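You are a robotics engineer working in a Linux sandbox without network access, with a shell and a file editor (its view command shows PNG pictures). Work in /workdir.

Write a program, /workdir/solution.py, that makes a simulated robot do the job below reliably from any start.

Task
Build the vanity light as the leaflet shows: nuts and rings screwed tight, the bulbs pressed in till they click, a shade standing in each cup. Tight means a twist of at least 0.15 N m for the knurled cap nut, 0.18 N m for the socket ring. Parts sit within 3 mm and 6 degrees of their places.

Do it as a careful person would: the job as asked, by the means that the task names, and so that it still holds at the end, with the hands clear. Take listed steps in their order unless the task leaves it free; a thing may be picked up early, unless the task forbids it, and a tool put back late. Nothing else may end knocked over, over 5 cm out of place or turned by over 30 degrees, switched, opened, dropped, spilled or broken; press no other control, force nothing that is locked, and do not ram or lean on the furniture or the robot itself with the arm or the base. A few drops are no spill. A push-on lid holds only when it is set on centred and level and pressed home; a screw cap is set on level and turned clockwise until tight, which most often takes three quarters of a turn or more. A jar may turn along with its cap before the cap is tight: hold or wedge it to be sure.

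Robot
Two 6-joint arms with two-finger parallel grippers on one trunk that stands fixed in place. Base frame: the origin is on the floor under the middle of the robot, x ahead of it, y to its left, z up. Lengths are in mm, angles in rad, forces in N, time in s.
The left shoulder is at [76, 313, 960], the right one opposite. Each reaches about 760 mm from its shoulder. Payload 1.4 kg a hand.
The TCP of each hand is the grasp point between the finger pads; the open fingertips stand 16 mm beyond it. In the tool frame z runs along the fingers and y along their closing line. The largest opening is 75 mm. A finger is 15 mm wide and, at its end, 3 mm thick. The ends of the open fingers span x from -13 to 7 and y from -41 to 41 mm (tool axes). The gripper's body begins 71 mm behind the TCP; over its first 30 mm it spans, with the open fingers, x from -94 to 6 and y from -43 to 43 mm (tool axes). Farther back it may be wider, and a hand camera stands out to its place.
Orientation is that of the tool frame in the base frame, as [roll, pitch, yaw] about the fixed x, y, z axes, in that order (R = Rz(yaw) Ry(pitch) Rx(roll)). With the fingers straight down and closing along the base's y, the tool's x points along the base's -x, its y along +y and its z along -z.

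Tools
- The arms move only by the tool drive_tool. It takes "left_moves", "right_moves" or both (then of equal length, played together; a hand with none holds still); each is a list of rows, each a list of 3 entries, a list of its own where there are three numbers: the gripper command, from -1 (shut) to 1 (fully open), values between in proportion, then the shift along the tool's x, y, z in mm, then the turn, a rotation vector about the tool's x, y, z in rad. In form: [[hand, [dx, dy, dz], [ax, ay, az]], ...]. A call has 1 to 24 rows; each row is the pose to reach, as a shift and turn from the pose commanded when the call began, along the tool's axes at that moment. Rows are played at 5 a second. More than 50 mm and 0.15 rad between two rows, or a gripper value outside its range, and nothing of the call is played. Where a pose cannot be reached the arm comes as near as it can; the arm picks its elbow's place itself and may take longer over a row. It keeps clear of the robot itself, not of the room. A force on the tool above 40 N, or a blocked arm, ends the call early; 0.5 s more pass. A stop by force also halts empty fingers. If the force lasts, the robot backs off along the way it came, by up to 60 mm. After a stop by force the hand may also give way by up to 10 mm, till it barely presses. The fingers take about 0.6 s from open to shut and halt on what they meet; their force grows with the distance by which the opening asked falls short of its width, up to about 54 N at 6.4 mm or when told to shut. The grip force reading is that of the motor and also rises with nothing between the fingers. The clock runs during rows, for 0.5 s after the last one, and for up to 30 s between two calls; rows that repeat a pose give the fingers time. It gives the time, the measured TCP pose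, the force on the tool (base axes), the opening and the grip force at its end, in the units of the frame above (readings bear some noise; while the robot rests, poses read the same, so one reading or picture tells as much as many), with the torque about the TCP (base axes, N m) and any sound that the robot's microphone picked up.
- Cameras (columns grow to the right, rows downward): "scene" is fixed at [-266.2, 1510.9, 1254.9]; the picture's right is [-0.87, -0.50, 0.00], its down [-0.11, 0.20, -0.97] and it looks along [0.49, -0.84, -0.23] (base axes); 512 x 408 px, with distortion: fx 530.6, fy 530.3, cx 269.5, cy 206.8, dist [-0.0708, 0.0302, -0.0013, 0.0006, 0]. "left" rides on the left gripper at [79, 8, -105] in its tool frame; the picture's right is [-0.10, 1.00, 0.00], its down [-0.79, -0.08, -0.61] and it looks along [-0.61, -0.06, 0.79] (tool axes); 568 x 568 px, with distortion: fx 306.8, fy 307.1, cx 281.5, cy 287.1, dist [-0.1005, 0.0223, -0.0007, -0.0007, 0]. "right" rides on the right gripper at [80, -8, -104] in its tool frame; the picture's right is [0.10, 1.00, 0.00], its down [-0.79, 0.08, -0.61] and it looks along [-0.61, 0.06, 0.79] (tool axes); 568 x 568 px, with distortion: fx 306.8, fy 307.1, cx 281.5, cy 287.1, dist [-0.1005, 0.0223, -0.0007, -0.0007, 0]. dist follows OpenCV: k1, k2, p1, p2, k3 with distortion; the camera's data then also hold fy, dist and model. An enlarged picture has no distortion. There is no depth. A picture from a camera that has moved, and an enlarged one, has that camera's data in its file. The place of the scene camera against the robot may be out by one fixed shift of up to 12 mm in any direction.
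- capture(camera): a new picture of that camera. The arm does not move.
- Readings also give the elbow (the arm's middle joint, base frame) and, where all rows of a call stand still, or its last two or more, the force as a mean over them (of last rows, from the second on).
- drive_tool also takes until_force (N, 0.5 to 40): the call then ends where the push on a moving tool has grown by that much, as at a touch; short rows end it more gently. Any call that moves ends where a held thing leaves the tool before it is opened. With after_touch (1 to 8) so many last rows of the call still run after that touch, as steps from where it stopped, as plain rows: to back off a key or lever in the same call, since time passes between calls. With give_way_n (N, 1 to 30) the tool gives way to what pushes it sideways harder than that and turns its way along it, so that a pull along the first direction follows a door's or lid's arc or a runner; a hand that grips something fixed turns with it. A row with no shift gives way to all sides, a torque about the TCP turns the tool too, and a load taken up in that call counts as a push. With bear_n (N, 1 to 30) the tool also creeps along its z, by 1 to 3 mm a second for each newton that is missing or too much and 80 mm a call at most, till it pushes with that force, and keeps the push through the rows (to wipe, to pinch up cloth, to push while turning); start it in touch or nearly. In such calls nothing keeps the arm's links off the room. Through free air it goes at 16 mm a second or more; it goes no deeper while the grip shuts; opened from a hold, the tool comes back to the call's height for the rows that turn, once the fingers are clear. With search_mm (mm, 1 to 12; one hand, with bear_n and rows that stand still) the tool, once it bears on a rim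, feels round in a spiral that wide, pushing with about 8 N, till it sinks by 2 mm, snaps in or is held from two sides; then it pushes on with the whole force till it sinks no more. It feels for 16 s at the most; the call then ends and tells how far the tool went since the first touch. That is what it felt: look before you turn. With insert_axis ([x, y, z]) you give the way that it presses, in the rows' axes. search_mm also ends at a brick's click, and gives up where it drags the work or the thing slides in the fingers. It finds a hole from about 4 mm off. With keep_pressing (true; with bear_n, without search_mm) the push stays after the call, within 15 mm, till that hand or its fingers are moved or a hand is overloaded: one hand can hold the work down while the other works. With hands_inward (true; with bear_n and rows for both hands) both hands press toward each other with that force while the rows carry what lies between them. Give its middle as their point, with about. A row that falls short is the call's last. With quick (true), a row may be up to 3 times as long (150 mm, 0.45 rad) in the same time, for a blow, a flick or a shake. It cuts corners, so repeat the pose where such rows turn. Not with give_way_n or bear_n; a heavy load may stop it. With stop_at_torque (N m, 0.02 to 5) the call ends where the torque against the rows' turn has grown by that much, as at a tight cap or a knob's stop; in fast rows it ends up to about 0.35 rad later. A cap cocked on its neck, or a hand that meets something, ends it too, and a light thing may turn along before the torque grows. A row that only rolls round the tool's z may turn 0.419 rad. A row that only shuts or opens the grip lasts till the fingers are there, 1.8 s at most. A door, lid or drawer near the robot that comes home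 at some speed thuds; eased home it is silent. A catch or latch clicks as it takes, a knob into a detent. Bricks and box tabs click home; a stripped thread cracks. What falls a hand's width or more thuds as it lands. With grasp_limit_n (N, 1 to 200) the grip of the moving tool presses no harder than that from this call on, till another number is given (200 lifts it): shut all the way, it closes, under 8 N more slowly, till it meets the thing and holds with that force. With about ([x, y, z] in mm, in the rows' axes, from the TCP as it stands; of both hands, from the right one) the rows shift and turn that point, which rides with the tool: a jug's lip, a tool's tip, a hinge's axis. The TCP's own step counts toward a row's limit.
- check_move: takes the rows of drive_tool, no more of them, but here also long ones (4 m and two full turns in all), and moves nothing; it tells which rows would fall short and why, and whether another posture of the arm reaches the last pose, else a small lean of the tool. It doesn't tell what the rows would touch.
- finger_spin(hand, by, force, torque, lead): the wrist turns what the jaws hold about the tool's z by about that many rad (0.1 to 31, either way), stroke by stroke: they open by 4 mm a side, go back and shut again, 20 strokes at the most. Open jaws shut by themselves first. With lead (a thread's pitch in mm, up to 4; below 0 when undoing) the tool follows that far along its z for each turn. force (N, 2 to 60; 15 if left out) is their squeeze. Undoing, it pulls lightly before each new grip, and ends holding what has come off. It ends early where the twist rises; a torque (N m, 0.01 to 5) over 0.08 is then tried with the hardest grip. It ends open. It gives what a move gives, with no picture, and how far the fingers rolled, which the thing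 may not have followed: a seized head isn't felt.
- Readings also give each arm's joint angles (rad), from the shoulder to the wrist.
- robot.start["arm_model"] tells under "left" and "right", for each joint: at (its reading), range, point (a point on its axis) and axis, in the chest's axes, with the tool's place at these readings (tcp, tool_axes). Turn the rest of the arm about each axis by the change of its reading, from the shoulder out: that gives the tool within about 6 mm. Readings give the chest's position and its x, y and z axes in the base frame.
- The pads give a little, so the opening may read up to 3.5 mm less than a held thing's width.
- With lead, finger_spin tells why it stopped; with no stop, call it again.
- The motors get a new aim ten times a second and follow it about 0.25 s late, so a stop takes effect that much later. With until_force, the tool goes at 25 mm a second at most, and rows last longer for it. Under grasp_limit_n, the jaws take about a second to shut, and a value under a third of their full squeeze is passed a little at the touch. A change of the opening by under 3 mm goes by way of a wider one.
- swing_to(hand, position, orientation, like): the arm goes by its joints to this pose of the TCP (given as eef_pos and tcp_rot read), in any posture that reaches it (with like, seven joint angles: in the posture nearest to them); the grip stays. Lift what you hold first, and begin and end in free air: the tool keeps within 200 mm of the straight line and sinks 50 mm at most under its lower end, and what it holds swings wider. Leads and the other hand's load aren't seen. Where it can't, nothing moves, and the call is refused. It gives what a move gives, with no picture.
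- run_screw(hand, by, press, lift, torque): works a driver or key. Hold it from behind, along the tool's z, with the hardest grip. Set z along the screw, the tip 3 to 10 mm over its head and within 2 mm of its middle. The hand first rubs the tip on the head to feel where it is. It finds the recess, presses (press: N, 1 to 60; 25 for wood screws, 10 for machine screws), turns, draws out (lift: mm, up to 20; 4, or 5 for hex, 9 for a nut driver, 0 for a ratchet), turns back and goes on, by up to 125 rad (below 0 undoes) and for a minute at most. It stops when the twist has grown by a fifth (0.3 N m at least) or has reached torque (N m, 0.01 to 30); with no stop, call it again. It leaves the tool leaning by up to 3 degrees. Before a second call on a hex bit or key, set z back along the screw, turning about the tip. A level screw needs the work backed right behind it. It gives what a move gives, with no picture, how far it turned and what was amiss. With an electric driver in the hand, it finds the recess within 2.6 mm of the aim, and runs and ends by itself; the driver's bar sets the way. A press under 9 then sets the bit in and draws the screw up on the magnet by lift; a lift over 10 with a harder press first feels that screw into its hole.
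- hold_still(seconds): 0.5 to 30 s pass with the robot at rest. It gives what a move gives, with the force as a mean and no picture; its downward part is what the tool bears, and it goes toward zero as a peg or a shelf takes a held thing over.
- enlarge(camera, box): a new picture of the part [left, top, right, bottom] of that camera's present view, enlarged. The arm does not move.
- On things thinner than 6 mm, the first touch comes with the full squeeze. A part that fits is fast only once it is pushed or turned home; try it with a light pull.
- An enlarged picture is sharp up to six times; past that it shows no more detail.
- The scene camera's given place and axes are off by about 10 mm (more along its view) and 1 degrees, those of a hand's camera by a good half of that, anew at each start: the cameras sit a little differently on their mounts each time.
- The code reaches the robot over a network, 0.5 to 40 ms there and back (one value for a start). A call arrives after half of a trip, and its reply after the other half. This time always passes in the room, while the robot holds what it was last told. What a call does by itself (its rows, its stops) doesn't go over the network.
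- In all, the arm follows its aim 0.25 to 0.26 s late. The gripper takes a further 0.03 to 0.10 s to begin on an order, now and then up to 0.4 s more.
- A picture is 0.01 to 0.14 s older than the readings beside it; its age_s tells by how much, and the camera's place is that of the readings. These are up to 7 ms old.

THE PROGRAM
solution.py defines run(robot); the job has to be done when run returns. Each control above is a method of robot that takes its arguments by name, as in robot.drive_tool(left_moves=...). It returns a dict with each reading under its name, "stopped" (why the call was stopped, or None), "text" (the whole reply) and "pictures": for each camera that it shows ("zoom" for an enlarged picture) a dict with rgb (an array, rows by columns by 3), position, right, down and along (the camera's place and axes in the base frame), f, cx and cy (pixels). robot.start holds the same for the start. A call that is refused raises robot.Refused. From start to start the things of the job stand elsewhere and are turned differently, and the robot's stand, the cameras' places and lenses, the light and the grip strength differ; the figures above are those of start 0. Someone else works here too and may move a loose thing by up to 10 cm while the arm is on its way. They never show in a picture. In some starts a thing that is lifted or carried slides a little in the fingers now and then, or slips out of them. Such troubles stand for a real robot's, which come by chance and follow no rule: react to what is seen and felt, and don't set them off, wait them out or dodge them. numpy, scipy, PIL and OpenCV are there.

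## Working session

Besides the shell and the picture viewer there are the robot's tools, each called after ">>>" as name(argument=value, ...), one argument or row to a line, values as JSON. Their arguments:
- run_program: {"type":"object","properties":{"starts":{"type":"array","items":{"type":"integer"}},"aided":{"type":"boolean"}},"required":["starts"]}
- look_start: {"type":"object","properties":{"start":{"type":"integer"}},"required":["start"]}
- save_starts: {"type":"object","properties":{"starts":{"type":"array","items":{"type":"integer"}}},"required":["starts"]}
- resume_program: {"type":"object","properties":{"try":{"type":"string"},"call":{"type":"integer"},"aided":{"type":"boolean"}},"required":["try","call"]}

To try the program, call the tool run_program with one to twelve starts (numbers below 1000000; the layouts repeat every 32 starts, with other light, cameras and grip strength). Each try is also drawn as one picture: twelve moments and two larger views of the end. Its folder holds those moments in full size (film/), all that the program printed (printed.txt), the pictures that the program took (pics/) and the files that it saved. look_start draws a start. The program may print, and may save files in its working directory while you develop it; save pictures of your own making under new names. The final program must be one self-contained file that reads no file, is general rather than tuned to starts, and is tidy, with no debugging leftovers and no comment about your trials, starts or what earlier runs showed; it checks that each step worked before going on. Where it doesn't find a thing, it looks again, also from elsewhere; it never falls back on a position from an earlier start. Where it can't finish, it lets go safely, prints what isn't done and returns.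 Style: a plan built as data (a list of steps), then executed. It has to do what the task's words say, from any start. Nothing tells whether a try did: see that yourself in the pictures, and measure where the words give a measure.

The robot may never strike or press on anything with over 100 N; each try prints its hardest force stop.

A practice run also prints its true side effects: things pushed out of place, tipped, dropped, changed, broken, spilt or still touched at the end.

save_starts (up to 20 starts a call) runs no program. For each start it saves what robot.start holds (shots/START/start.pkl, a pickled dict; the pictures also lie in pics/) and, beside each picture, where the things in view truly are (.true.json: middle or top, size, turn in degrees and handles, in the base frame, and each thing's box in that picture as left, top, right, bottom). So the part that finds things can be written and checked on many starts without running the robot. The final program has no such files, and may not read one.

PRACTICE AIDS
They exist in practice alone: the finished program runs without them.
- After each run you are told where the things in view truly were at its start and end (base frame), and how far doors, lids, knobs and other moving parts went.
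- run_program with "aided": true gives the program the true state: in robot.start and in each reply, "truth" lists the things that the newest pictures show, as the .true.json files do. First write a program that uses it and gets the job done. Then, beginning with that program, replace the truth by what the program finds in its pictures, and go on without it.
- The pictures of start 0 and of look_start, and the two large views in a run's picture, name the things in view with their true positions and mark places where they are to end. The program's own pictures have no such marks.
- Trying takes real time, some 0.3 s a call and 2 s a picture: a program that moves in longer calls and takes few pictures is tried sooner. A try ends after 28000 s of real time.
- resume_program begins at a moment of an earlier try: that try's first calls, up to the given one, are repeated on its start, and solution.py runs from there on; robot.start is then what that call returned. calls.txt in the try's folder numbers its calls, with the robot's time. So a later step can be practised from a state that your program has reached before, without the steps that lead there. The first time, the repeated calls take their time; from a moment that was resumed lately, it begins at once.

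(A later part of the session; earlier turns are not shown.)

```bash
cd /workdir/dev; cat src/e_arm.py src/f_scene.py
```

```text
# --------------------------------------------------------------------------
# One arm: where it truly is, and how to move it in spite of its friction
# --------------------------------------------------------------------------

OFFSET_SPREAD = np.array([0.015, 0.015, 0.015, 0.04, 0.04, 0.04])
SAG_SPREAD = np.array([0.001, 0.002, 0.002, 0.007, 0.007, 0.007])  # rad per N m
WOBBLE_SPREAD = np.array([0.0011, 0.0013, 0.0016, 0.002, 0.002, 0.002])  # play and reading noise
FRICTION_LAG = np.array([4.5, 24, 16, 15, 11, 11]) / 1000  # how far a moving joint trails its aim
RESTING_LAG = np.array([0, -3, -3, 0, 0, 0]) / 1000
STIFFNESS = np.array([80, 80, 80, 10, 10, 10])  # N m per rad
SHOULDER = np.array([0, 1, 0, 0, 0, 0]) * 0.1
SMOOTH_JOINTS = np.array([1, 0, 0, 1, 1, 1]) * 0.1  # the shoulder and the elbow stick and then jump
WEIGHTS = {'bar': 1.8, 'shade': 0.8}
ROW_SHIFT, ROW_TURN, ROWS_PER_CALL = 48.0, 0.145, 24


def spaced(waypoints, pace):
    """Joints along a path, one set a row, at most `pace` mm apart and slower at both ends."""
    waypoints = np.array(waypoints)
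    fine = np.vstack([waypoints[:1]] + [np.linspace(a, b, 9)[1:] for a, b in zip(waypoints, waypoints[1:])])
    travel = np.r_[0, np.cumsum(row_sizes(fine) + 1e-9)]
    rows = int(travel[-1] / pace) + 2
    speed = np.minimum(1, np.minimum(np.arange(rows) + 1, rows - np.arange(rows)) / 2)
    marks = np.cumsum(speed) / speed.sum() * travel[-1]
    return np.array([np.interp(marks, travel, column) for column in fine.T]).T


def row_sizes(path):
    """The tool's steps along a path of joints; a turn counts like the shift that takes as long."""
    tools = chain(path)[0]
    steps = inverse(tools[:-1]) @ tools[1:]
    turns = Rotation.from_matrix(steps[:, :3, :3]).magnitude()
    return np.maximum(length(steps[:, :3, 3]), turns * ROW_SHIFT / ROW_TURN)


class Arm:
    """`joints` are as read and `aim` as commanded; `pose` is the tool's believed true pose."""

    def __init__(self, robot, side, belief):
        self.robot, self.side, self.belief = robot, side, belief
        self.sign = 1 if side == 'left' else -1
        self.given_mount = pose((60, 300 * self.sign, 960))
        self.mount = Frame(belief, self.given_mount, (12, 7, 7, 0.01, 0.014, 0.003))
        self.block = belief.enrol(self, 18)
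        self.errors = np.zeros((3, 6))  # offset, sag and wobble of each joint
        belief.renew(self.block, np.diag(np.r_[OFFSET_SPREAD, SAG_SPREAD, WOBBLE_SPREAD] ** 2))
        self.joints, self.opening = self.read_joints(robot.start), robot.start[side + '_grip_width']
        self.aim, self.grip = self.joints, FULL_OPENING
        self.held, self.partner, self.calibrated, self.clicked = None, None, False, False
        self.refused = np.zeros((0, 6))  # postures beyond which the robot would not go
        picture = robot.start['pictures'][side]
        axes = Rotation.from_matrix(np.c_[picture['right'], picture['down'], picture['along']]).as_matrix()
        lens = self.pose() @ inverse(self.given_pose(self.joints)) @ pose(picture['position'], axes)
        self.wide = View(picture, self)
        self.camera = Frame(belief, lens, (4, 4, 10, 0.006, 0.006, 0.006), self, lens)

    # Where the arm is

    def given_pose(self, joints):
        return self.given_mount @ chain(joints)[0]

    def true_joints(self, joints):
        offset, sag, wobble = self.errors
        return joints + offset + sag * gravity_torques(joints) + wobble

    def pose(self, joints=None):
        return self.mount.pose() @ chain(self.true_joints(self.joints if joints is None else joints))[0]

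    def solve(self, tool):
        """The joint readings at which the tool truly has this pose."""
        true = joints_for(inverse(self.mount.pose()) @ tool)
        guess = 2 * true - self.true_joints(true)
        return guess + true - self.true_joints(guess)

    def bulk(self, joints):
        """Centres and radii of a few large balls that hold the whole arm."""
        tool, points, _ = chain(self.true_joints(joints))
        centres = np.concatenate([LINK_BALLS[:, :6] @ points, carry(tool, BULKY_HAND[:, :3])], -2)
        return carry(self.mount.pose(), centres), np.r_[LINK_BALLS[:, 6], BULKY_HAND[:, 3]]

    def balls(self, joints, opening, load=None):
        """Centres and radii of many small balls that fill the arm and its load."""
        tool, points, _ = chain(self.true_joints(joints))
        load = np.zeros((0, 3)) if load is None else load
        hand = np.vstack([HAND_BALLS[:, :3] + np.outer(HAND_BALLS[:, 4], LEFT) * opening / 2, load])
        centres = np.concatenate([LINK_BALLS[:, :6] @ points, carry(tool, hand)], -2)
        radii = np.r_[LINK_BALLS[:, 6], HAND_BALLS[:, 3] + SPARE_ROOM, np.zeros(len(load))]
        return carry(self.mount.pose(), centres), radii

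    def twists(self, joints):
        return adjoint(self.mount.pose()) @ joint_twists(self.true_joints(joints))

    def trimmed(self, riding, wanted, tolerances, leeway):
        """Joints that bring a frame riding on the tool near a pose; each joint moves only by about its leeway."""
        joints = self.joints
        for _ in range(3):
            at = self.pose(joints) @ riding
            slopes = adjoint(pose(-at[:3, 3])) @ self.twists(joints) / np.c_[tolerances]
            gone = slopes @ (joints - self.joints) + difference(wanted, at) / tolerances
            slopes = slopes * leeway
            joints = self.joints + leeway * np.linalg.solve(slopes.T @ slopes + np.eye(6), slopes.T @ gone)
        return joints

    def sensitivity(self):
        result, twists = self.mount.sensitivity(), self.twists(self.joints)
        result[:, self.block] += np.hstack([twists, twists * gravity_torques(self.joints), twists])
        return result

    def absorb(self, step):
        self.errors += step.reshape(3, 6)

    def read_joints(self, reply):
        """The joints that fit both the angle readings and the pose reading."""
        angles = np.array(reply[self.side + '_joint angles'])[[0, 1, 3, 4, 5, 6]]
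        joints = (angles - np.array([0, 0, 1, 1, 1, 0]) * np.pi / 2) * [-self.sign, 1, 1, 1, self.sign, self.sign]
        axes = Rotation.from_euler('xyz', reply[self.side + '_tcp_rot']).as_matrix()
        tool, scale = chain(joints)[0], np.repeat([0.003, 1], 3)
        miss = twist_of(inverse(self.given_mount @ tool) @ pose(reply[self.side + '_eef_pos'], axes)) * scale
        slopes = scale[:, None] * (adjoint(inverse(tool)) @ joint_twists(joints))
        return joints + np.linalg.solve(slopes.T @ slopes + np.eye(6), slopes.T @ miss)

    def assume(self, joints, opening):
        """Takes the arm to be at these joints; the farther it went, the more its wobble changed."""
        moved = length(joints - self.joints)
        keep = np.exp(-moved / 0.3 - min(40 * moved, 0.16))
        self.belief.renew(slice(self.block.stop - 6, self.block.stop), np.diag(WOBBLE_SPREAD ** 2), keep)
        self.errors[2] *= keep
        self.joints, self.opening = joints, opening

    def note(self, reply):
        self.assume(self.read_joints(reply), reply[self.side + '_grip_width'])
        self.reply = reply

    # How it moves

    def rows(self, aims, grips):
        """The rows of drive_tool that lead from the present aim through these."""
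        steps = [twist_of(step) for step in inverse(chain(self.aim)[0]) @ chain(aims)[0]]
        return [[2 * grip / FULL_OPENING - 1, step[:3].tolist(), step[3:].tolist()] for grip, step in zip(grips, steps)]

    def drive(self, aims, grips=None, **options):
        """Commands these joints and openings, a row each; by default the grip stays."""
        rows = np.c_[np.vstack([self.aim, aims]), np.r_[self.grip, [self.grip] * len(aims) if grips is None else grips]]
        rows[:, 2] = np.maximum(rows[:, 2], STRAIGHT_ELBOW + 0.05)
        while (long := np.flatnonzero(row_sizes(rows[:, :6]) > ROW_SHIFT)).size:
            rows = np.insert(rows, long + 1, (rows[long] + rows[long + 1]) / 2, 0)
        for some in np.array_split(rows[1:], (len(rows) - 2) // ROWS_PER_CALL + 1):
            reply = self.robot.drive_tool(**{self.side + '_moves': self.rows(some[:, :6], some[:, 6])}, **options)
            self.note(reply)
            self.partner.note(reply)
            self.aim, self.grip = some[-1, :6], some[-1, 6]
            self.clicked |= any(sound in reply['text'] for sound in ('snap', 'click'))
            if 'out of reach' in reply['text']:
                self.refused = np.vstack([self.refused, self.joints])
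            if reply['stopped'] or 'out of reach' in reply['text']:
                self.aim = self.joints
                if 'left the tool' in reply['text']:
                    raise Slip(f'the {self.side} hand lost its hold')
                raise Trouble(f'the {self.side} arm was stopped: {reply["stopped"] or "out of reach"}')

    def lead(self, joints, force):
        """How far the aim has to lie beyond these joints to bear the load and press with a force."""
        if not self.held:
            return RESTING_LAG
        slopes = self.slopes(self.held.anchor[:3, 3], joints)
        return RESTING_LAG + (force + WEIGHTS.get(self.held.kind, 0.2) * UP) @ slopes / 1000 / STIFFNESS

    def aims(self, path, force=0.0):
        """The aims that make the readings follow these joints: each moving joint is led by its friction lag."""
        at, way, aims = self.joints, np.zeros(6), []
        for joints in path:
            moving = np.abs(joints - at) > 0.0005
            way, at = np.where(moving, np.sign(joints - at), way), np.where(moving, joints, at)
            aims.append(joints + way * FRICTION_LAG + self.lead(joints, force))
        return aims

    def follow(self, path, force=0.0, rest=1):
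        aims = self.aims(path, force)
        self.drive(aims + aims[-1:] * rest)

    def go(self, waypoints, pace=36.0, **options):
        self.follow(spaced([self.joints] + list(waypoints), pace), **options)

    def glide(self, tool, pace=10.0, rest=2, **options):
        """Goes straight to a tool pose."""
        start = self.pose()
        step = twist_of(inverse(start) @ tool)
        self.go(self.solve(start @ twisted(np.outer(np.linspace(0, 1, 5)[1:], step))), pace, rest=rest, **options)

    def steady(self, joints):
        """Shakes the smooth joints free of their friction, ever less, so that they come to rest as asked."""
        joints = np.where(SMOOTH_JOINTS, joints, self.joints)
        shake = np.outer(np.r_[np.linspace(2.0, 0.7, 14) * np.resize([1, 1, -1, -1], 14), 0], FRICTION_LAG * (SMOOTH_JOINTS > 0))
        self.drive(joints + self.lead(joints, 0) + shake)

    def slopes(self, point, joints):
        """How a point that rides on the tool moves with each joint."""
        return (adjoint(pose(-carry(self.pose(joints), point))) @ self.twists(joints))[:3]

    def shoulder_turn(self, depth, joints=None):
        """The change of the joints by which the shoulder alone lowers the tool."""
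        return -depth / self.slopes(PINCH, self.joints if joints is None else joints)[2, 1] * (SHOULDER > 0)

    def before_sinking(self, tool, depth):
        joints = self.solve(tool)
        return self.pose(joints - self.shoulder_turn(depth, joints))

    def sink(self, depth):
        """Lowers the tool by the shoulder alone, and pushes on if friction holds it back."""
        goal = self.joints + self.shoulder_turn(depth)
        self.follow(np.linspace(self.joints, goal, 4)[1:])
        for _ in range(4):
            missing = ((self.pose() - self.pose(goal)) @ pose(PINCH))[2, 3]
            if missing < 1.5:
                return
            self.drive([self.aim + self.shoulder_turn(min(missing, 4))] * 2)

    def drag(self, start, way, distance, push):
        """Sets the carried part down at a posture and slides it along a level way, pushing lightly and shaking."""
        slopes = self.slopes(self.held.anchor[:3, 3], start)
        self.steady(start)
        landed = start + self.lead(start, 0) + FRICTION_LAG * (SHOULDER > 0)
        pushing = start + self.lead(start, -push * UP) + FRICTION_LAG * (SHOULDER > 0)
        onward = np.linalg.pinv(slopes * [1, 1, 0, 1, 0, 0]) @ way
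        sway = FRICTION_LAG * [1.6, 0, 0, 0, 1.6 * np.sign(slopes[:, 0] @ slopes[:, 4]), 1.3]
        sliding = pushing + np.outer(np.linspace(0, distance, 17), onward) + np.outer(np.resize([1, 1, -1, -1], 17), sway)
        self.drive(np.vstack([np.linspace(self.aim, landed, 5)[1:], np.linspace(landed, pushing, 4)[1:], sliding]))

    def wriggle(self, joints, force=0.0):
        """Goes to a posture and pushes down there, while the wrist shakes the carried part free of friction and ledges."""
        share = np.minimum(np.arange(1, 13) / 8, 1)
        lag = np.sign((joints - self.joints).round(3)) * FRICTION_LAG * (SMOOTH_JOINTS == 0)
        lag[1] = FRICTION_LAG[1] if force else lag[1]
        lead = self.lead(joints, -force * UP) + lag
        shake = np.outer([1.6, 1.6, -1.6, -1.6] * 2 + [1.2, -1.2, 0, 0], FRICTION_LAG * (SMOOTH_JOINTS > 0))
        leads = lead + np.outer(np.maximum(1 - 2 * share, 0), self.aim - self.joints - lead)
        self.drive(self.joints + np.outer(share, joints - self.joints) + leads + shake)

    def twist(self):
        """The torque that resists a clockwise turn, seen from above, with the joints' friction in it."""
        return self.reply[self.side + '_wrist_torque'][2]

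    def turn_shut(self, path, opening):
        """Shuts the fingers and follows a path; returns the twist at its end, endless if they slipped."""
        aims = [self.aim] + self.aims(spaced(path, 46))
        try:
            self.drive(aims + aims[-1:], [opening] * (len(aims) + 1), grasp_limit_n=200)
        except Slip:
            return np.inf
        return self.twist()

    def release(self, opening, path=()):
        """Stops pushing, opens the fingers and then follows a path."""
        for _ in range(3):
            aims = self.aims([self.joints, self.joints, *path])
            try:
                return self.drive(aims, [self.grip] + [min(opening, FULL_OPENING)] * (len(aims) - 1))
            except Slip:
                self.grip = min(opening, FULL_OPENING)

    def set_grip(self, opening, force=None):
        self.grip = float(np.clip(opening, 0, FULL_OPENING))
        self.drive([self.aim], **({'grasp_limit_n': force} if force else {}))

    # What it sees

    def picture(self):
        return View(self.robot.capture(camera=self.side)['pictures'][self.side], self)

    def close_up(self, point, span):
        """An enlarged picture of `span` mm around a point."""
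        seen, wide = carry(inverse(self.camera.pose()), point), self.wide
        half = np.clip(wide.focal[0] * span / 2 / length(seen), wide.size[0] / 12, wide.size[0] / 2 - 1)
        middle = np.clip(wide.project(seen), half, wide.size - half)
        box = np.r_[middle - half, middle + half].round().tolist()
        return View(self.robot.enlarge(camera=self.side, box=box)['pictures']['zoom'], self)


# --------------------------------------------------------------------------
# The scene: all things and both arms, what a picture says of them, and what is in the way
# --------------------------------------------------------------------------

GOOD_FIT, SURE_FIT = 0.4, 0.56
FAR_ENOUGH, ELBOW_ROOM = 30.0, 15.0
TOUCHABLE = {'table': 3.0, 'base': 1.0, 'bar': 3.0, 'rack': 1.0, 'cup': 1.0}  # a near miss of these is less grave
ROBOT_BODY = Hull(corners_of((-200, -500, 0), (166, 500, 862)))


class Scene:
    def __init__(self, robot):
        self.belief = Belief()
        self.arms = [Arm(robot, side, self.belief) for side in ('left', 'right')]
        self.arms[1].partner, self.arms[0].partner = self.arms
        self.fingers = {arm: Thing(self.belief, 'fingers', arm.pose(), (0.5, 0.2, 0.5, 0.002, 0.004, 0.002), arm)
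                        for arm in self.arms}
        self.things = []
        self.base = self.table = None
        self.random = np.random.default_rng(0)

    def add(self, kind, where, spread, parent=None):
        self.things.append(Thing(self.belief, kind, where, spread, parent))
        return self.things[-1]

    def loose(self):
        return [thing for thing in self.things if thing.kind in HANDLING and not thing.fitted]

    def hands(self, camera):
        return [(hand_shape(arm.opening), inverse(arm.pose()) @ camera) for arm in self.arms]

    def blockers(self, camera, middle, radius, leave_out=None):
        """The things that may hide a ball from a camera, each with the camera's pose in its axes."""
        eye, sight = camera[:3, 3], middle - camera[:3, 3]
        found = []
        for thing in self.things:
            centre = thing.middle()
            share = np.clip((centre - eye) @ sight / (sight @ sight), 0, 1)
            near = length(eye + share * sight - centre) < thing.radius + radius
            if near and thing is not leave_out and thing.kind != 'table':
                found.append((thing.shape, inverse(thing.pose()) @ camera))
        return found

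    def sight(self, view, thing, blockers, budget, tries):
        """The best fit of a thing; until one is sure, further tries start from other likely poses."""
        expected, sensitivity = self.belief.relation(view.arm.camera, thing)
        covariance = sensitivity @ self.belief.covariance @ sensitivity.T
        fits = [track(view, thing.shape, expected, covariance, blockers, budget)]
        for twist in self.random.multivariate_normal(np.zeros(6), covariance, tries - 1):
            if fits[-1] and fits[-1].quality > SURE_FIT:
                break
            fits.append(track(view, thing.shape, expected @ twisted(twist), covariance / 5, blockers, budget))
        return max(filter(None, fits), key=lambda fit: fit.quality, default=None)

    def see_fingers(self, view):
        """Learns where a camera sits on its hand from the open fingers in its picture."""
        sighting = self.sight(view, self.fingers[view.arm], [], 10000, 5)
        if sighting and sighting.quality > SURE_FIT:
            self.belief.learn(view.arm.camera, self.fingers[view.arm], sighting)

    def find_spin(self, view, bulb):
        """Turns the belief of a bulb about its own axis to where its tongue fits a close view best."""
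        camera = view.arm.camera.pose()
        expected, blockers = inverse(camera) @ bulb.pose(), self.hands(camera) + self.blockers(camera, bulb.middle(), 40, bulb)
        if (view.outline(bulb.shape, expected, blockers).points[:, 2] < TONGUE - 1).sum() < 18:
            return
        covariance, options = np.diag([0.5, 0.5, 0.3, 0.02, 0.02, 0.06]) ** 2, []
        for spin in pose(rotation=about(UP, np.arange(-9, 9) * np.pi / 18)):
            if fit := track(view, bulb.shape, expected @ spin, covariance, blockers, 200):
                angle = twist_of(inverse(expected) @ fit.pose)[5]
                options.append((fit.quality + 0.05 * np.exp(-(angle / 0.15) ** 2), angle))
        bulb.spin(max(options, default=(0, 0))[1])

    def observe(self, view, things, budget=5000, tries=1, enough=GOOD_FIT):
        """Learns from one picture; returns how well each thing fitted that should show in it."""
        fits = {}
        for thing in things:
            camera = view.arm.camera.pose()
            blockers = self.hands(camera) + self.blockers(camera, thing.middle(), thing.radius, thing)
            sighting = self.sight(view, thing, blockers, budget, tries)
            if sighting:
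                fits[thing] = sighting.quality
                if sighting.quality > enough:
                    self.belief.learn(view.arm.camera, thing, sighting)
        return fits

    def room_at(self, points):
        """How far points are from all that stands on the table."""
        gaps = [np.minimum(thing.shape.distance(carry(inverse(thing.pose()), points.reshape(-1, 3))),
                           length((points.reshape(-1, 3) - thing.middle())[:, :2]) - FOOT_RADIUS.get(thing.kind, 0))
                for thing in self.things if thing.kind != 'table']
        return np.min(gaps, 0).reshape(points.shape[:-1])

    def clearance(self, arm, joints, opening, load=None, company=True):
        """The least gap between an arm and all else, for each set of joints.

        `load` holds points of a carried part in tool axes; `company` says if the other arm counts.
        """
        things = [thing for thing in self.things if thing is not arm.held]
        middles, reaches = np.array([thing.middle() for thing in things]), [thing.radius for thing in things]
        other_centres, other_radii = arm.partner.bulk(arm.partner.joints)
        result = []
        for some in np.array_split(joints, len(joints) // 150 + 1):
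            centres, radii = arm.balls(some, opening, load)
            points, radii = centres.reshape(-1, 3), np.tile(radii, len(some))
            gaps = np.minimum(ROBOT_BODY.distance(points) - radii, FAR_ENOUGH)
            if company:
                gaps = np.minimum(gaps, (cdist(points, other_centres) - other_radii).min(1) - radii - ELBOW_ROOM)
            for thing, near in zip(things, cdist(middles, points) - radii < np.add(reaches, FAR_ENOUGH)[:, None]):
                if near.any():
                    gap = thing.shape.distance(carry(inverse(thing.pose()), points[near])) - radii[near]
                    gaps[near] = np.minimum(gaps[near], gap + TOUCHABLE.get(thing.kind, 0))
            result.append(gaps.reshape(centres.shape[:2]).min(1))
        refused = 150 * cdist(joints, arm.refused).min(1, initial=np.inf) - 15
        return np.minimum(np.concatenate(result), refused)
```

```bash
cd /workdir/dev; cat src/g_survey.py src/h_planning.py
```

```text
# --------------------------------------------------------------------------
# Finding things whose place is unknown, in many views at once
# --------------------------------------------------------------------------

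Snapshot = namedtuple('Snapshot', 'view from_base hands')
Find = namedtuple('Find', 'quality kind where')

TILE, CELL = 48.0, 3.0
GOLDEN_CORE = {'nut': 8 * UP, 'bulb': 35 * UP}


def grid(*ranges):
    return [values.ravel() for values in np.meshgrid(*ranges, indexing='ij')]


def tipped(kind, tilt):
    """A part tilted from upright, with its middle over the origin and its lowest point level with it."""
    where = pose(rotation=about(LEFT, tilt)) @ pose(-BOUNDS[kind][0])
    return shifted(where, -carry(where, SHAPES[kind].skin())[:, 2].min() * UP)


def fallen_poses(kind):
    """The ways in which a part can lie when it does not stand upright."""
    tilts = {'bulb': (1.57, 1.15), 'nut': (1.57, 2.3), 'cup': ()}.get(kind, (1.57,))
    yaws = np.arange(0, 2 * np.pi if kind in ('bulb', 'nut') else np.pi, np.pi / 8)
    poses = [pose(rotation=about(UP, yaw)) @ tipped(kind, tilt) for tilt in tilts for yaw in yaws]
    return poses + [tipped(kind, np.pi)] * (kind == 'cup')


def goldenness(views, points):
    """From 0 for wood to 1 for brass or yellow: how the points look on average."""
    return np.mean([np.clip((view.yellow(carry(inverse(camera), points)) - view.wood) / 0.7, 0, 1)
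                    for view, camera, _ in views], 0)


class Survey:
    """Pictures from several places, each with its camera's pose relative to the base."""

    def __init__(self, scene):
        self.scene, self.snapshots = scene, []

    def keep(self, view):
        camera = view.arm.camera.pose()
        view.fields.clear()
        table = carry(inverse(camera) @ self.scene.base.pose(), np.c_[tuple(grid(range(-320, 321, 20), range(-270, 0, 20), [0]))])
        view.wood = np.median(view.yellow(table[view.contains(table)])) if view.contains(table).any() else 0.35
        self.snapshots.append(Snapshot(view, inverse(self.scene.base.pose()) @ camera, self.scene.hands(camera)))

    def views_of(self, points, radius, count):
        """The nearest views that show most of the points, with their cameras and blockers."""
        middle, found = points.mean(0), []
        cameras = self.scene.base.pose() @ np.array([snapshot.from_base for snapshot in self.snapshots])
        for i in np.argsort(length(cameras[:, :3, 3] - middle)):
            view, _, hands = self.snapshots[i]
            seen = carry(inverse(cameras[i]), points)
            shown = view.contains(seen, 10)
            if shown.mean() > 0.6 and len(found) < count:
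                blockers = hands + self.scene.blockers(cameras[i], middle, radius)
                for shape, from_camera in blockers:
                    shown &= ~shape.hides(carry(from_camera, seen), from_camera[:3, 3])
                if shown.mean() > 0.6:
                    found.append((view, cameras[i], blockers))
        return found

    def fit(self, kind, where, spread):
        """Refines a guessed pose over the views and rates it."""
        middle, radius = BOUNDS[kind]
        middle = carry(where, middle)
        root = adjoint(inverse(where) @ pose(middle)) * spread
        covariance = root @ root.T
        views = self.views_of(middle + np.array([[0, 0, 15.0]]), radius, 7)
        for _ in range(2):
            ratings = []
            for view, camera, blockers in views:
                slack = np.diag([0.3, 0.3, 0.3, 0, 0, 0]) ** 2
                sighting = track(view, SHAPES[kind], inverse(camera) @ where, covariance + slack, blockers, 1500)
                if sighting:
                    ratings.append((sighting.quality, min(sighting.count, 60)))
                if sighting and sighting.quality > 0.3:
                    information = np.linalg.solve(np.eye(6) + sighting.information @ slack, sighting.information)
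                    gain = np.linalg.solve(np.eye(6) + covariance @ information, covariance)
                    step = twist_of(inverse(where) @ camera @ sighting.pose)
                    where = where @ twisted(covariance @ np.linalg.solve(covariance + slack + 1e-10 * np.eye(6), step))
                    covariance = gain
            quality = sum(q * n for q, n in ratings) / (sum(n for _, n in ratings) + 20)
            if quality < 0.25:
                break
        return Find(quality, kind, where)

    def tiles(self):
        """Patches of free table: the cells of each and the views that show it."""
        across = np.arange(0, TILE, CELL)
        patch = np.c_[tuple(grid(across, across, [0]))]
        found = []
        for corner in zip(*grid(np.arange(0, 560, TILE), np.arange(-360, 360, TILE), [0])):
            cells = carry(self.scene.table.pose(), patch + corner)
            cells = cells[self.scene.room_at(cells + 14 * UP) > 1.5]
            views = self.views_of(cells[::7] + 12 * UP, TILE, 6) if len(cells) else []
            if views:
                found.append((cells, views))
        return found

    @staticmethod
    def best_cell(kind, rest, cells, views):
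        """The score and pose of the cell at which a part in this resting pose best explains the views."""
        if kind in GOLDEN_CORE:
            cells = cells[goldenness(views, cells + carry(rest, GOLDEN_CORE[kind])) > 0.45]
        if not len(cells):
            return 0, rest
        middle, scores = cells.mean(0), [np.zeros(len(cells))]
        for view, camera, _ in views:
            seen = inverse(camera) @ shifted(rest, middle)
            outline = view.outline(SHAPES[kind], seen, [])
            if len(outline.points) >= FEWEST_EDGES:
                few = np.linspace(0, len(outline.points) - 1, 36).astype(int)
                points = carry(seen, outline.points[few]) + ((cells - middle) @ camera[:3, :3])[:, None]
                scores.append(view.agreement(view.project(points), outline.normals[few], 1.4).mean(1))
        score = np.sum(scores, 0) / (len(scores) - 0.5)
        return score.max(), shifted(rest, cells[score.argmax()])

    def search(self, kind, rests, tiles, spread, count):
        """Fits the most promising guesses for one kind of part."""
        guesses = [self.best_cell(kind, rest, cells, views) for cells, views in tiles for rest in rests]
        guesses.sort(key=lambda guess: -guess[0])
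        chosen = []
        for score, where in guesses:
            new = all(length(twist_of(inverse(other) @ where) * [1, 1, 1, 30, 30, 0]) > 8 for other in chosen[:count])
            if len(chosen) < count and score > 0.12 and new:
                chosen.append(where)
        finds = [self.fit(kind, where, spread) for where in chosen]
        return [self.best_spin(find, spread) if kind == 'bulb' and find.quality > 0.3 else find for find in finds]

    def best_spin(self, find, spread):
        """Tries a bulb in all turns about its own axis."""
        spread = np.maximum(spread / 2, np.r_[0, 0, 0, 0.2 * np.abs(find.where[:3, 2])])
        spins = pose(rotation=about(UP, np.arange(6) * np.pi / 6))
        return max((self.fit(find.kind, find.where @ spin, spread) for spin in spins), key=lambda fit: fit.quality)

    def accept(self, finds, missing):
        """Adds the best finds that do not overlap to the scene and takes them off the missing list."""
        for quality, kind, where in sorted(finds, key=lambda find: -find.quality):
            if kind in missing and quality > sure_find(kind) and self.scene.room_at(carry(where, BOUNDS[kind][0])) > 3:
                missing.remove(kind)
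                self.scene.add(kind, where, resting_spread(kind, where, 1.2), self.scene.base)

    def refit(self, thing, where, spread, enough):
        """Fits a known thing anew from a guess; says if it was found."""
        self.scene.things.remove(thing)
        find = self.fit(thing.kind, where, spread)
        self.scene.things.append(thing)
        if find.quality > enough:
            thing.put(find.where, resting_spread(thing.kind, find.where, 1), self.scene.base)
        return find.quality > enough

    def find_bar(self, expected):
        """Tries poses ever farther from the expected one."""
        along, across, yaws = grid(*[np.arange(-2, 3) * 55] * 2, np.arange(-2, 3) * 0.25)
        finds = []
        for i in np.argsort(np.hypot(along, across) + 300 * np.abs(yaws)):
            finds.append(self.fit('bar', expected @ pose((along[i], across[i], 0), about(UP, yaws[i])), on_table(20, 0.07)))
            if finds[-1].quality > SURE_FIT:
                break
        return finds

    def find_parts(self, missing):
        """Looks for upright parts, the large ones first as they hide others, then for fallen ones."""
        rounds = [({'shade', 'cup'}, False), ({'ring', 'sleeve'}, False), (FOOT_RADIUS, False), (FOOT_RADIUS, True)]
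        for kinds, fallen in rounds:
            sought = sorted(set(missing) & set(kinds))
            tiles = self.tiles() if sought else []
            spread = np.repeat([2.5, 0.15], 3) if fallen else on_table(2)
            self.accept([find for kind in sought for find in self.search(
                kind, fallen_poses(kind) if fallen else [np.eye(4)], tiles, spread, missing.count(kind) + 6)], missing)


def sure_find(kind):
    return 0.37 if kind in GOLDEN_CORE else 0.45


def resting_spread(kind, where, shift):
    if abs(where[2, 2]) > 0.98:
        return on_table(shift, 0.01 if kind in ('bar', 'rack') else 0.002)
    return np.array([shift, shift, 1, 0.04, 0.04, 0.06])


# --------------------------------------------------------------------------
# Planning: how to hold a part, from where to look, and which way to go
# --------------------------------------------------------------------------

Handling = namedtuple('Handling', 'width heights squeeze')
Fit = namedtuple('Fit', 'clear mouth rest seat slant short beyond')
Choice = namedtuple('Choice', 'cost arm grasp')

# The width between the pads, how high over the part's foot the fingertips may end, and the grip force.
HANDLING = {
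    'bar': Handling(56.0, (2.5,), 50),
    'nut': Handling(22.8, (3.0,), 35),
    'sleeve': Handling(29.8, (3.5,), 35),
    'cup': Handling(56.9, (3.0,), 35),
    'ring': Handling(32.3, (8.0, 15.5), 35),
    'bulb': Handling(15.3, (22.0, 30.0), 28),
    'shade': Handling(49.1, (48.0, 62.0), 20),
}
# The height of a part's foot on the base: clear of all, where it meets its mouth, where it comes to rest, and at the end.
# Then its slant at the mouth, how far short of it it is set down (past it, if it goes in and not over), and how far beyond it is dragged.
FITS = {
    'bar': Fit(SOCKET_TOP, SOCKET_TOP, 29.8, 29.8, 0.1, 3.5, 11),
    'nut': Fit(STUD_TOP, STUD_TOP, 45.0, 38.7, 0.18, 3.5, 11),
    'sleeve': Fit(SOCKET_TOP, SOCKET_TOP, 38.7, 38.7, 0.14, 3.5, 11),
    'cup': Fit(SOCKET_TOP, SOCKET_TOP, 58.5, 58.5, 0.14, 3.5, 9),
    'ring': Fit(SOCKET_TOP, SOCKET_TOP, 67.0, 62.6, 0.14, 3.5, 11),
    'bulb': Fit(SOCKET_TOP, SOCKET_TOP, 81.0, 81.0, 0.16, -3.0, 8),
    'shade': Fit(135.0, 74.4, 62.3, 62.3, 0.06, -1.5, 8),
}
SCREWING_HEIGHT = {'nut': 5.0, 'ring': 16.5}  # of the fingertips over the seat
STROKE_STEP = 0.08
HEADINGS = np.arange(36) * np.pi / 18
LEAST_GAP, HOVER = 4.0, 40.0
DETOUR = 12.0  # what it costs to set a part down and take it anew


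def opening_for(kind):
    return min(HANDLING[kind].width + 16, FULL_OPENING)


def fingertip_drop(tilt):
    """How far the fingertips reach below the pinch."""
    corners = np.array([(FINGER_FRONT, 0, FINGER[0, 0]), (FINGER[0, 1], 0, FINGER[0, 0])]) - PINCH
    return -(tool_axes(0, tilt)[..., 2, :] @ corners.T).min(-1)


def grasps_of(kind):
    """Tool poses in a part's axes, a row for each way to hold it and a column for each heading, and the rows' costs."""
    if kind == 'bar':
        along, tilt, lean = grid(np.arange(-60, 61, 20), np.arange(0, 0.7, 0.2), np.arange(-4, 5) * 0.13)
        height = HANDLING[kind].heights[0] + fingertip_drop(tilt) - 30 * np.abs(np.tan(lean))
        grasps = pose(np.c_[along, 0 * along, height], tool_axes(0, tilt, lean)) @ pose(-PINCH)
        return pose(rotation=about(UP, HEADINGS[::18])) @ grasps[:, None], (along / 30) ** 2 + tilt + 12 * np.abs(lean)
    tilt, tip, back = grid(np.arange(-14, 15) * 0.15, HANDLING[kind].heights, (0, 5) if kind == 'bulb' else (0,))
    height = tip + fingertip_drop(tilt)
    grasps = pose(np.outer(height, UP), tool_axes(0, tilt)) @ pose(-PINCH - np.outer(back, UP))
    costs = (tilt - 0.3) ** 2 + 0.02 * (tip - tip.min()) + back
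    return pose(rotation=about(UP, HEADINGS)) @ grasps[:, None], costs


GRASPS = {kind: grasps_of(kind) for kind in HANDLING}


def raised(tool, height):
    """A tool moved up by this much, but square to its closing line."""
    across = tool[..., :3, 1]
    return shifted(tool, height * unit(UP - across * across[..., 2:]))


def from_above(tools):
    return [raised(tools, height) for height in (0, HOVER / 2, HOVER)]


def strain(joints):
    """How awkward a posture is; endless beyond the joints' limits."""
    room = np.minimum(joints - JOINT_LOW, JOINT_HIGH - joints)
    cost = (np.exp(-room / [0.1, 0.1, 0.25, 0.1, 0.15, 0.1]) * [2, 2, 4, 2, 2, 2]).sum(-1)
    return np.where(room.min(-1) > 0, cost + 0.3 * joints[..., 4] ** 2 + 0.1 * joints[..., 5] ** 2, np.inf)


def spins_of(kind):
    """The turns about its own axis that leave a part looking the same."""
    return pose(rotation=about(UP, HEADINGS[::18 if kind in ('bar', 'bulb') else 1]))


def load_of(arm):
    """Points of what an arm carries, in its tool's axes."""
    return carry(arm.held.anchor, arm.held.shape.skin()[::2]) if arm.held else None


class Planner:
    def __init__(self, scene):
        self.scene = scene

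    def costs(self, arm, stages, opening, least=LEAST_GAP):
        """The cost of each of some tool poses that are given stage by stage."""
        joints = arm.solve(np.array(stages))
        costs = strain(joints).max(0)
        gaps = np.full(costs.shape, FAR_ENOUGH)
        for stage in joints:
            left = np.isfinite(costs) & (gaps > least)
            if left.any():
                gaps[left] = np.minimum(gaps[left], self.scene.clearance(arm, stage[left], opening, company=False))
        return np.where(gaps > least, costs + 0.5 * np.maximum(LEAST_GAP + 2 - gaps, 0), np.inf)

    def grasp_costs(self, kind, where, stages=from_above):
        """For each arm and grasp, the cost of holding a part at this pose."""
        tools = where @ GRASPS[kind][0]
        level = (np.abs(tools[..., 2, 1]) < (1 if kind == 'bar' else 0.2)) & (tools[..., 2, 2] < -0.3)
        costs = np.full((2,) + level.shape, np.inf)
        for i, arm in enumerate(self.scene.arms):
            costs[i, level] = self.costs(arm, stages(tools[level]), opening_for(kind)) if level.any() else np.inf
        return costs

    def placement(self, kind, x):
        """The lowest pose at which a part has to be held for its place, and the tool's stages on the way there."""
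        fit = FITS[kind]
        lowest = fit.rest + (14 if kind == 'bar' else 0)
        slant = pose(PINCH, about(-LEFT, 0 if kind == 'bar' else fit.slant)) @ pose(-PINCH)

        def stages(tools):
            rises = np.linspace(0, fit.clear + 12 - lowest, 4)
            return [shifted(tools, rise * UP) for rise in rises] + [shifted(tools, (fit.mouth - lowest) * UP) @ slant]
        return self.scene.base.pose() @ pose((x, 0, lowest)), stages

    def match(self, kind, picking, placing):
        """The best arm and grasp for both ends of a carry."""
        grasps, costs = GRASPS[kind]
        shifts = range(0, grasps.shape[1], grasps.shape[1] // len(spins_of(kind)))
        totals = costs[:, None] + picking + 1.5 * np.min([np.roll(placing, shift, -1) for shift in shifts], 0)
        side, row, column = np.unravel_index(totals.argmin(), totals.shape)
        return Choice(totals.min(), self.scene.arms[side], grasps[row, column])

    def choose(self, kind, places):
        """The part for the first of these places, so that the others are served well too, and how to take it."""
        parts = [part for part in self.scene.loose() if part.kind == kind]
        if not parts:
            raise Trouble(f'no {kind} is in sight')
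        picking = {part: self.grasp_costs(kind, part.pose()) for part in parts}
        placing = [self.grasp_costs(kind, *self.placement(kind, x)) for x in places[:len(parts)]]
        direct = {part: [self.match(kind, picking[part], costs) for costs in placing] for part in parts}
        part = min(permutations(parts, len(placing)), key=lambda order: sum(
            min(direct[part][i].cost, DETOUR if np.isfinite(picking[part]).any() else 9 * DETOUR / (i + 1))
            for i, part in enumerate(order)))[0]
        best = direct[part][0]
        if best.cost > DETOUR:
            best = min(best, self.detour(part, placing[0]), key=lambda option: option.cost)
        if not np.isfinite(best.cost):
            raise Trouble(f'the {kind} cannot be brought to its place')
        return part, best

    def detour(self, part, placing):
        """The best way to take a part to a free spot from which it can go on."""
        picking, best = self.grasp_costs(part.kind, part.pose()), Choice(np.inf, None, None)
        for _, there, onward in self.stopovers(part, part.pose(), placing) if np.isfinite(picking).any() else ():
            first = self.match(part.kind, picking, there)
            best = min(best, first._replace(cost=first.cost + onward + DETOUR / 2), key=lambda option: option.cost)
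        return best

    def hemmed_in(self, needed):
        """The loose parts that will be in the way or out of reach when the lamp has grown up to their turn."""
        anchors, found = {part: part.anchor for part in self.scene.loose()}, []
        for kind in dict.fromkeys(kind for kind, _ in needed):
            seats = dict(zip((part for part in anchors if part.kind == kind), (x for key, x in needed if key == kind)))
            for part, x in seats.items():
                part.anchor = pose((x, 0, FITS[kind].seat))
            for part in seats if kind != 'bar' else ():
                seat, part.anchor = part.anchor, anchors[part]
                under_bar = (np.abs(carry(part.anchor, part.shape.skin())[:, :2]) < [168, 31]).all(1).any()
                if under_bar or not np.isfinite(self.grasp_costs(kind, part.pose())).any():
                    found.append(part)
                part.anchor = seat
        for part, anchor in anchors.items():
            part.anchor = anchor
        return found

    def spots(self, kind):
        """A few free places on the table; the bar's jut out over the edge."""
        if kind == 'bar':
            ahead, aside, yaws = grid([14, 40, 70], np.arange(-100, 101, 25), [np.pi / 2])
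        else:
            ahead, aside, yaws = grid(np.arange(45, 220, 25), np.arange(-300, 301, 25), [0])
        places = self.scene.table.pose() @ pose(np.c_[ahead, aside, 0 * ahead], about(UP, yaws))
        room = self.scene.room_at(carry(places, SHAPES[kind].skin()[::4])).min(1)
        merit = np.minimum(room, 60) - 0.15 * length(places[:, :2, 3] - [400, 0]) - 0.5 * ahead * (kind == 'bar')
        room[places[:, 0, 3] < 265] = 0
        chosen = []
        for i in np.argsort(-merit):
            if room[i] > 8 and len(chosen) < 8 and all(length(places[i, :3, 3] - other[:3, 3]) > 45 for other in chosen):
                chosen.append(places[i])
        return chosen

    def stopovers(self, part, was, placing):
        """Ways to leave a part on the table, each with the grasp costs there and the cost of the carry onward.

        A part that was not upright may also be laid on its side.
        """
        kind, rests = part.kind, pose(rotation=about(UP, HEADINGS[:18:6] if part.kind == 'bulb' else [0]))
        if was[2, 2] < 0.95:
            lying = tipped(kind, np.pi / 2) @ pose(rotation=about(UP, np.arctan2(was[2, 1], -was[2, 0])))
            rests = [*rests, *pose(rotation=about(UP, HEADINGS[::3])) @ lying]
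        self.scene.things.remove(part)
        spots = [place @ rest for place in self.spots(kind) for rest in rests]
        options = [(spot, self.grasp_costs(kind, spot)) for spot in spots
                   if self.scene.room_at(carry(spot, part.shape.skin()[::4])).min() > 6]
        self.scene.things.append(part)
        return [(spot, there, min(self.match(kind, there, placing).cost, DETOUR * (5 - spot[2, 2]))) for spot, there in options]

    def best_spin(self, arm, where, stages=from_above):
        """The cost and the best turn about its axis for bringing the carried part to a pose."""
        spins = spins_of(arm.held.kind)
        costs = self.costs(arm, stages(where @ spins @ inverse(arm.held.anchor)), opening_for(arm.held.kind), 2.0)
        return costs.min(), spins[costs.argmin()]

    def stroke(self, kind, x):
        """The arm and the tool poses on the base, in clockwise order, of a long clear stroke round a threaded part."""
        tilts, headings = np.arange(-0.15, 1.25, 0.1)[:, None], np.pi / 2 - np.arange(-30, 31) * STROKE_STEP
        heights = FITS[kind].seat + SCREWING_HEIGHT[kind] + fingertip_drop(tilts)
        tools = pose(x * AHEAD + heights[..., None] * UP, tool_axes(headings, tilts)) @ pose(-PINCH)
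        options = []
        for arm in self.scene.arms:
            costs = self.costs(arm, [self.scene.base.pose() @ tools], HANDLING[kind].width + 10, 2.5)
            reach = self.costs(arm, from_above(self.scene.base.pose() @ tools[:, ::2]), HANDLING[kind].width + 10, 2.5)
            for count in range(2, 13):
                worst = np.lib.stride_tricks.sliding_window_view(costs, 2 * count + 1, 1).max(2)[:, ::2]
                totals = 25 / count + 0.5 * worst + 0.2 * reach[:, :worst.shape[1]]
                row, first = np.unravel_index(totals.argmin(), totals.shape)
                options.append((totals.min(), arm, tools[row, 2 * first:2 * (first + count) + 1]))
        cost, arm, tools = min(options, key=lambda option: option[0])
        if not np.isfinite(cost):
            raise Trouble(f'there is no room to turn the {kind}')
        return arm, tools

    def viewpoint(self, arm, target, heading, slant, distance, lowest):
        """Joints from which the camera looks at a point about as asked, or None."""
        swing, dip, stretch = grid(np.linspace(-0.6, 0.6, 9), np.linspace(-0.3, 0.45, 6), np.linspace(-0.2, 0.4, 5))
        axes = tool_axes(heading + swing, slant + dip - 0.21)
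        eyes = target - (distance * (1 + stretch))[:, None] * tool_axes(heading + swing, slant + dip)[..., 2]
        tools = pose(eyes - axes @ arm.camera.anchor[:3, 3], axes)
        joints = arm.solve(tools)
        costs = swing ** 2 + 2 * dip ** 2 + 4 * stretch ** 2 + 0.05 * strain(joints)
        order = [i for i in np.argsort(costs) if np.isfinite(costs[i]) and tools[i, 2, 3] > lowest]
        for some in np.array_split(order, len(order) // 20 + 1) if order else ():
            good = self.scene.clearance(arm, joints[some], FULL_OPENING) > 25
            if good.any():
                return joints[some[good.argmax()]]
        return None

    @staticmethod
    def drawn_back(arm, joints, height, back):
        """The postures of an arm that rises to a height and then comes nearer to its mount."""
        tool = arm.pose(joints)
        tool = shifted(tool, max(height - tool[2, 3], 0) * UP)
        inward = unit((arm.mount.pose() - tool)[:3, 3] * [1, 1, 0])
        postures = arm.solve(shifted(tool, np.outer([0, back], inward)))
        return list(np.clip(postures, np.minimum(JOINT_LOW, joints), np.maximum(JOINT_HIGH, joints)))

    def way(self, arm, target):
        """The shortest clear path of a few simple ones, or None."""
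        paths = [[arm.joints, target]]
        for height, back, forth in zip(*grid(TABLE_HEIGHT + np.array([0, 90, 130, 180, 240, 310]), *[(0, 70, 160)] * 2)):
            paths.append([arm.joints] + self.drawn_back(arm, arm.joints, height, back)
                         + self.drawn_back(arm, target, height, forth)[::-1] + [target])
        opening, load = max(arm.opening, 10), load_of(arm)
        ends = self.scene.clearance(arm, np.array([arm.joints, target]), opening, load)
        for path in sorted(paths, key=lambda path: row_sizes(np.array(path)).sum()):
            samples = spaced(path, 14)
            gone = np.cumsum(row_sizes(np.vstack([arm.joints, samples])))
            needed = np.minimum(20, np.minimum(ends[0] + 0.1 * gone, ends[1] + 0.1 * (gone[-1] - gone)) - 4)
            if all((self.scene.clearance(arm, samples[first::3], opening, load) > needed[first::3]).all()
                   for first in range(min(3, len(samples)))):
                return path[1:]
        return None
```

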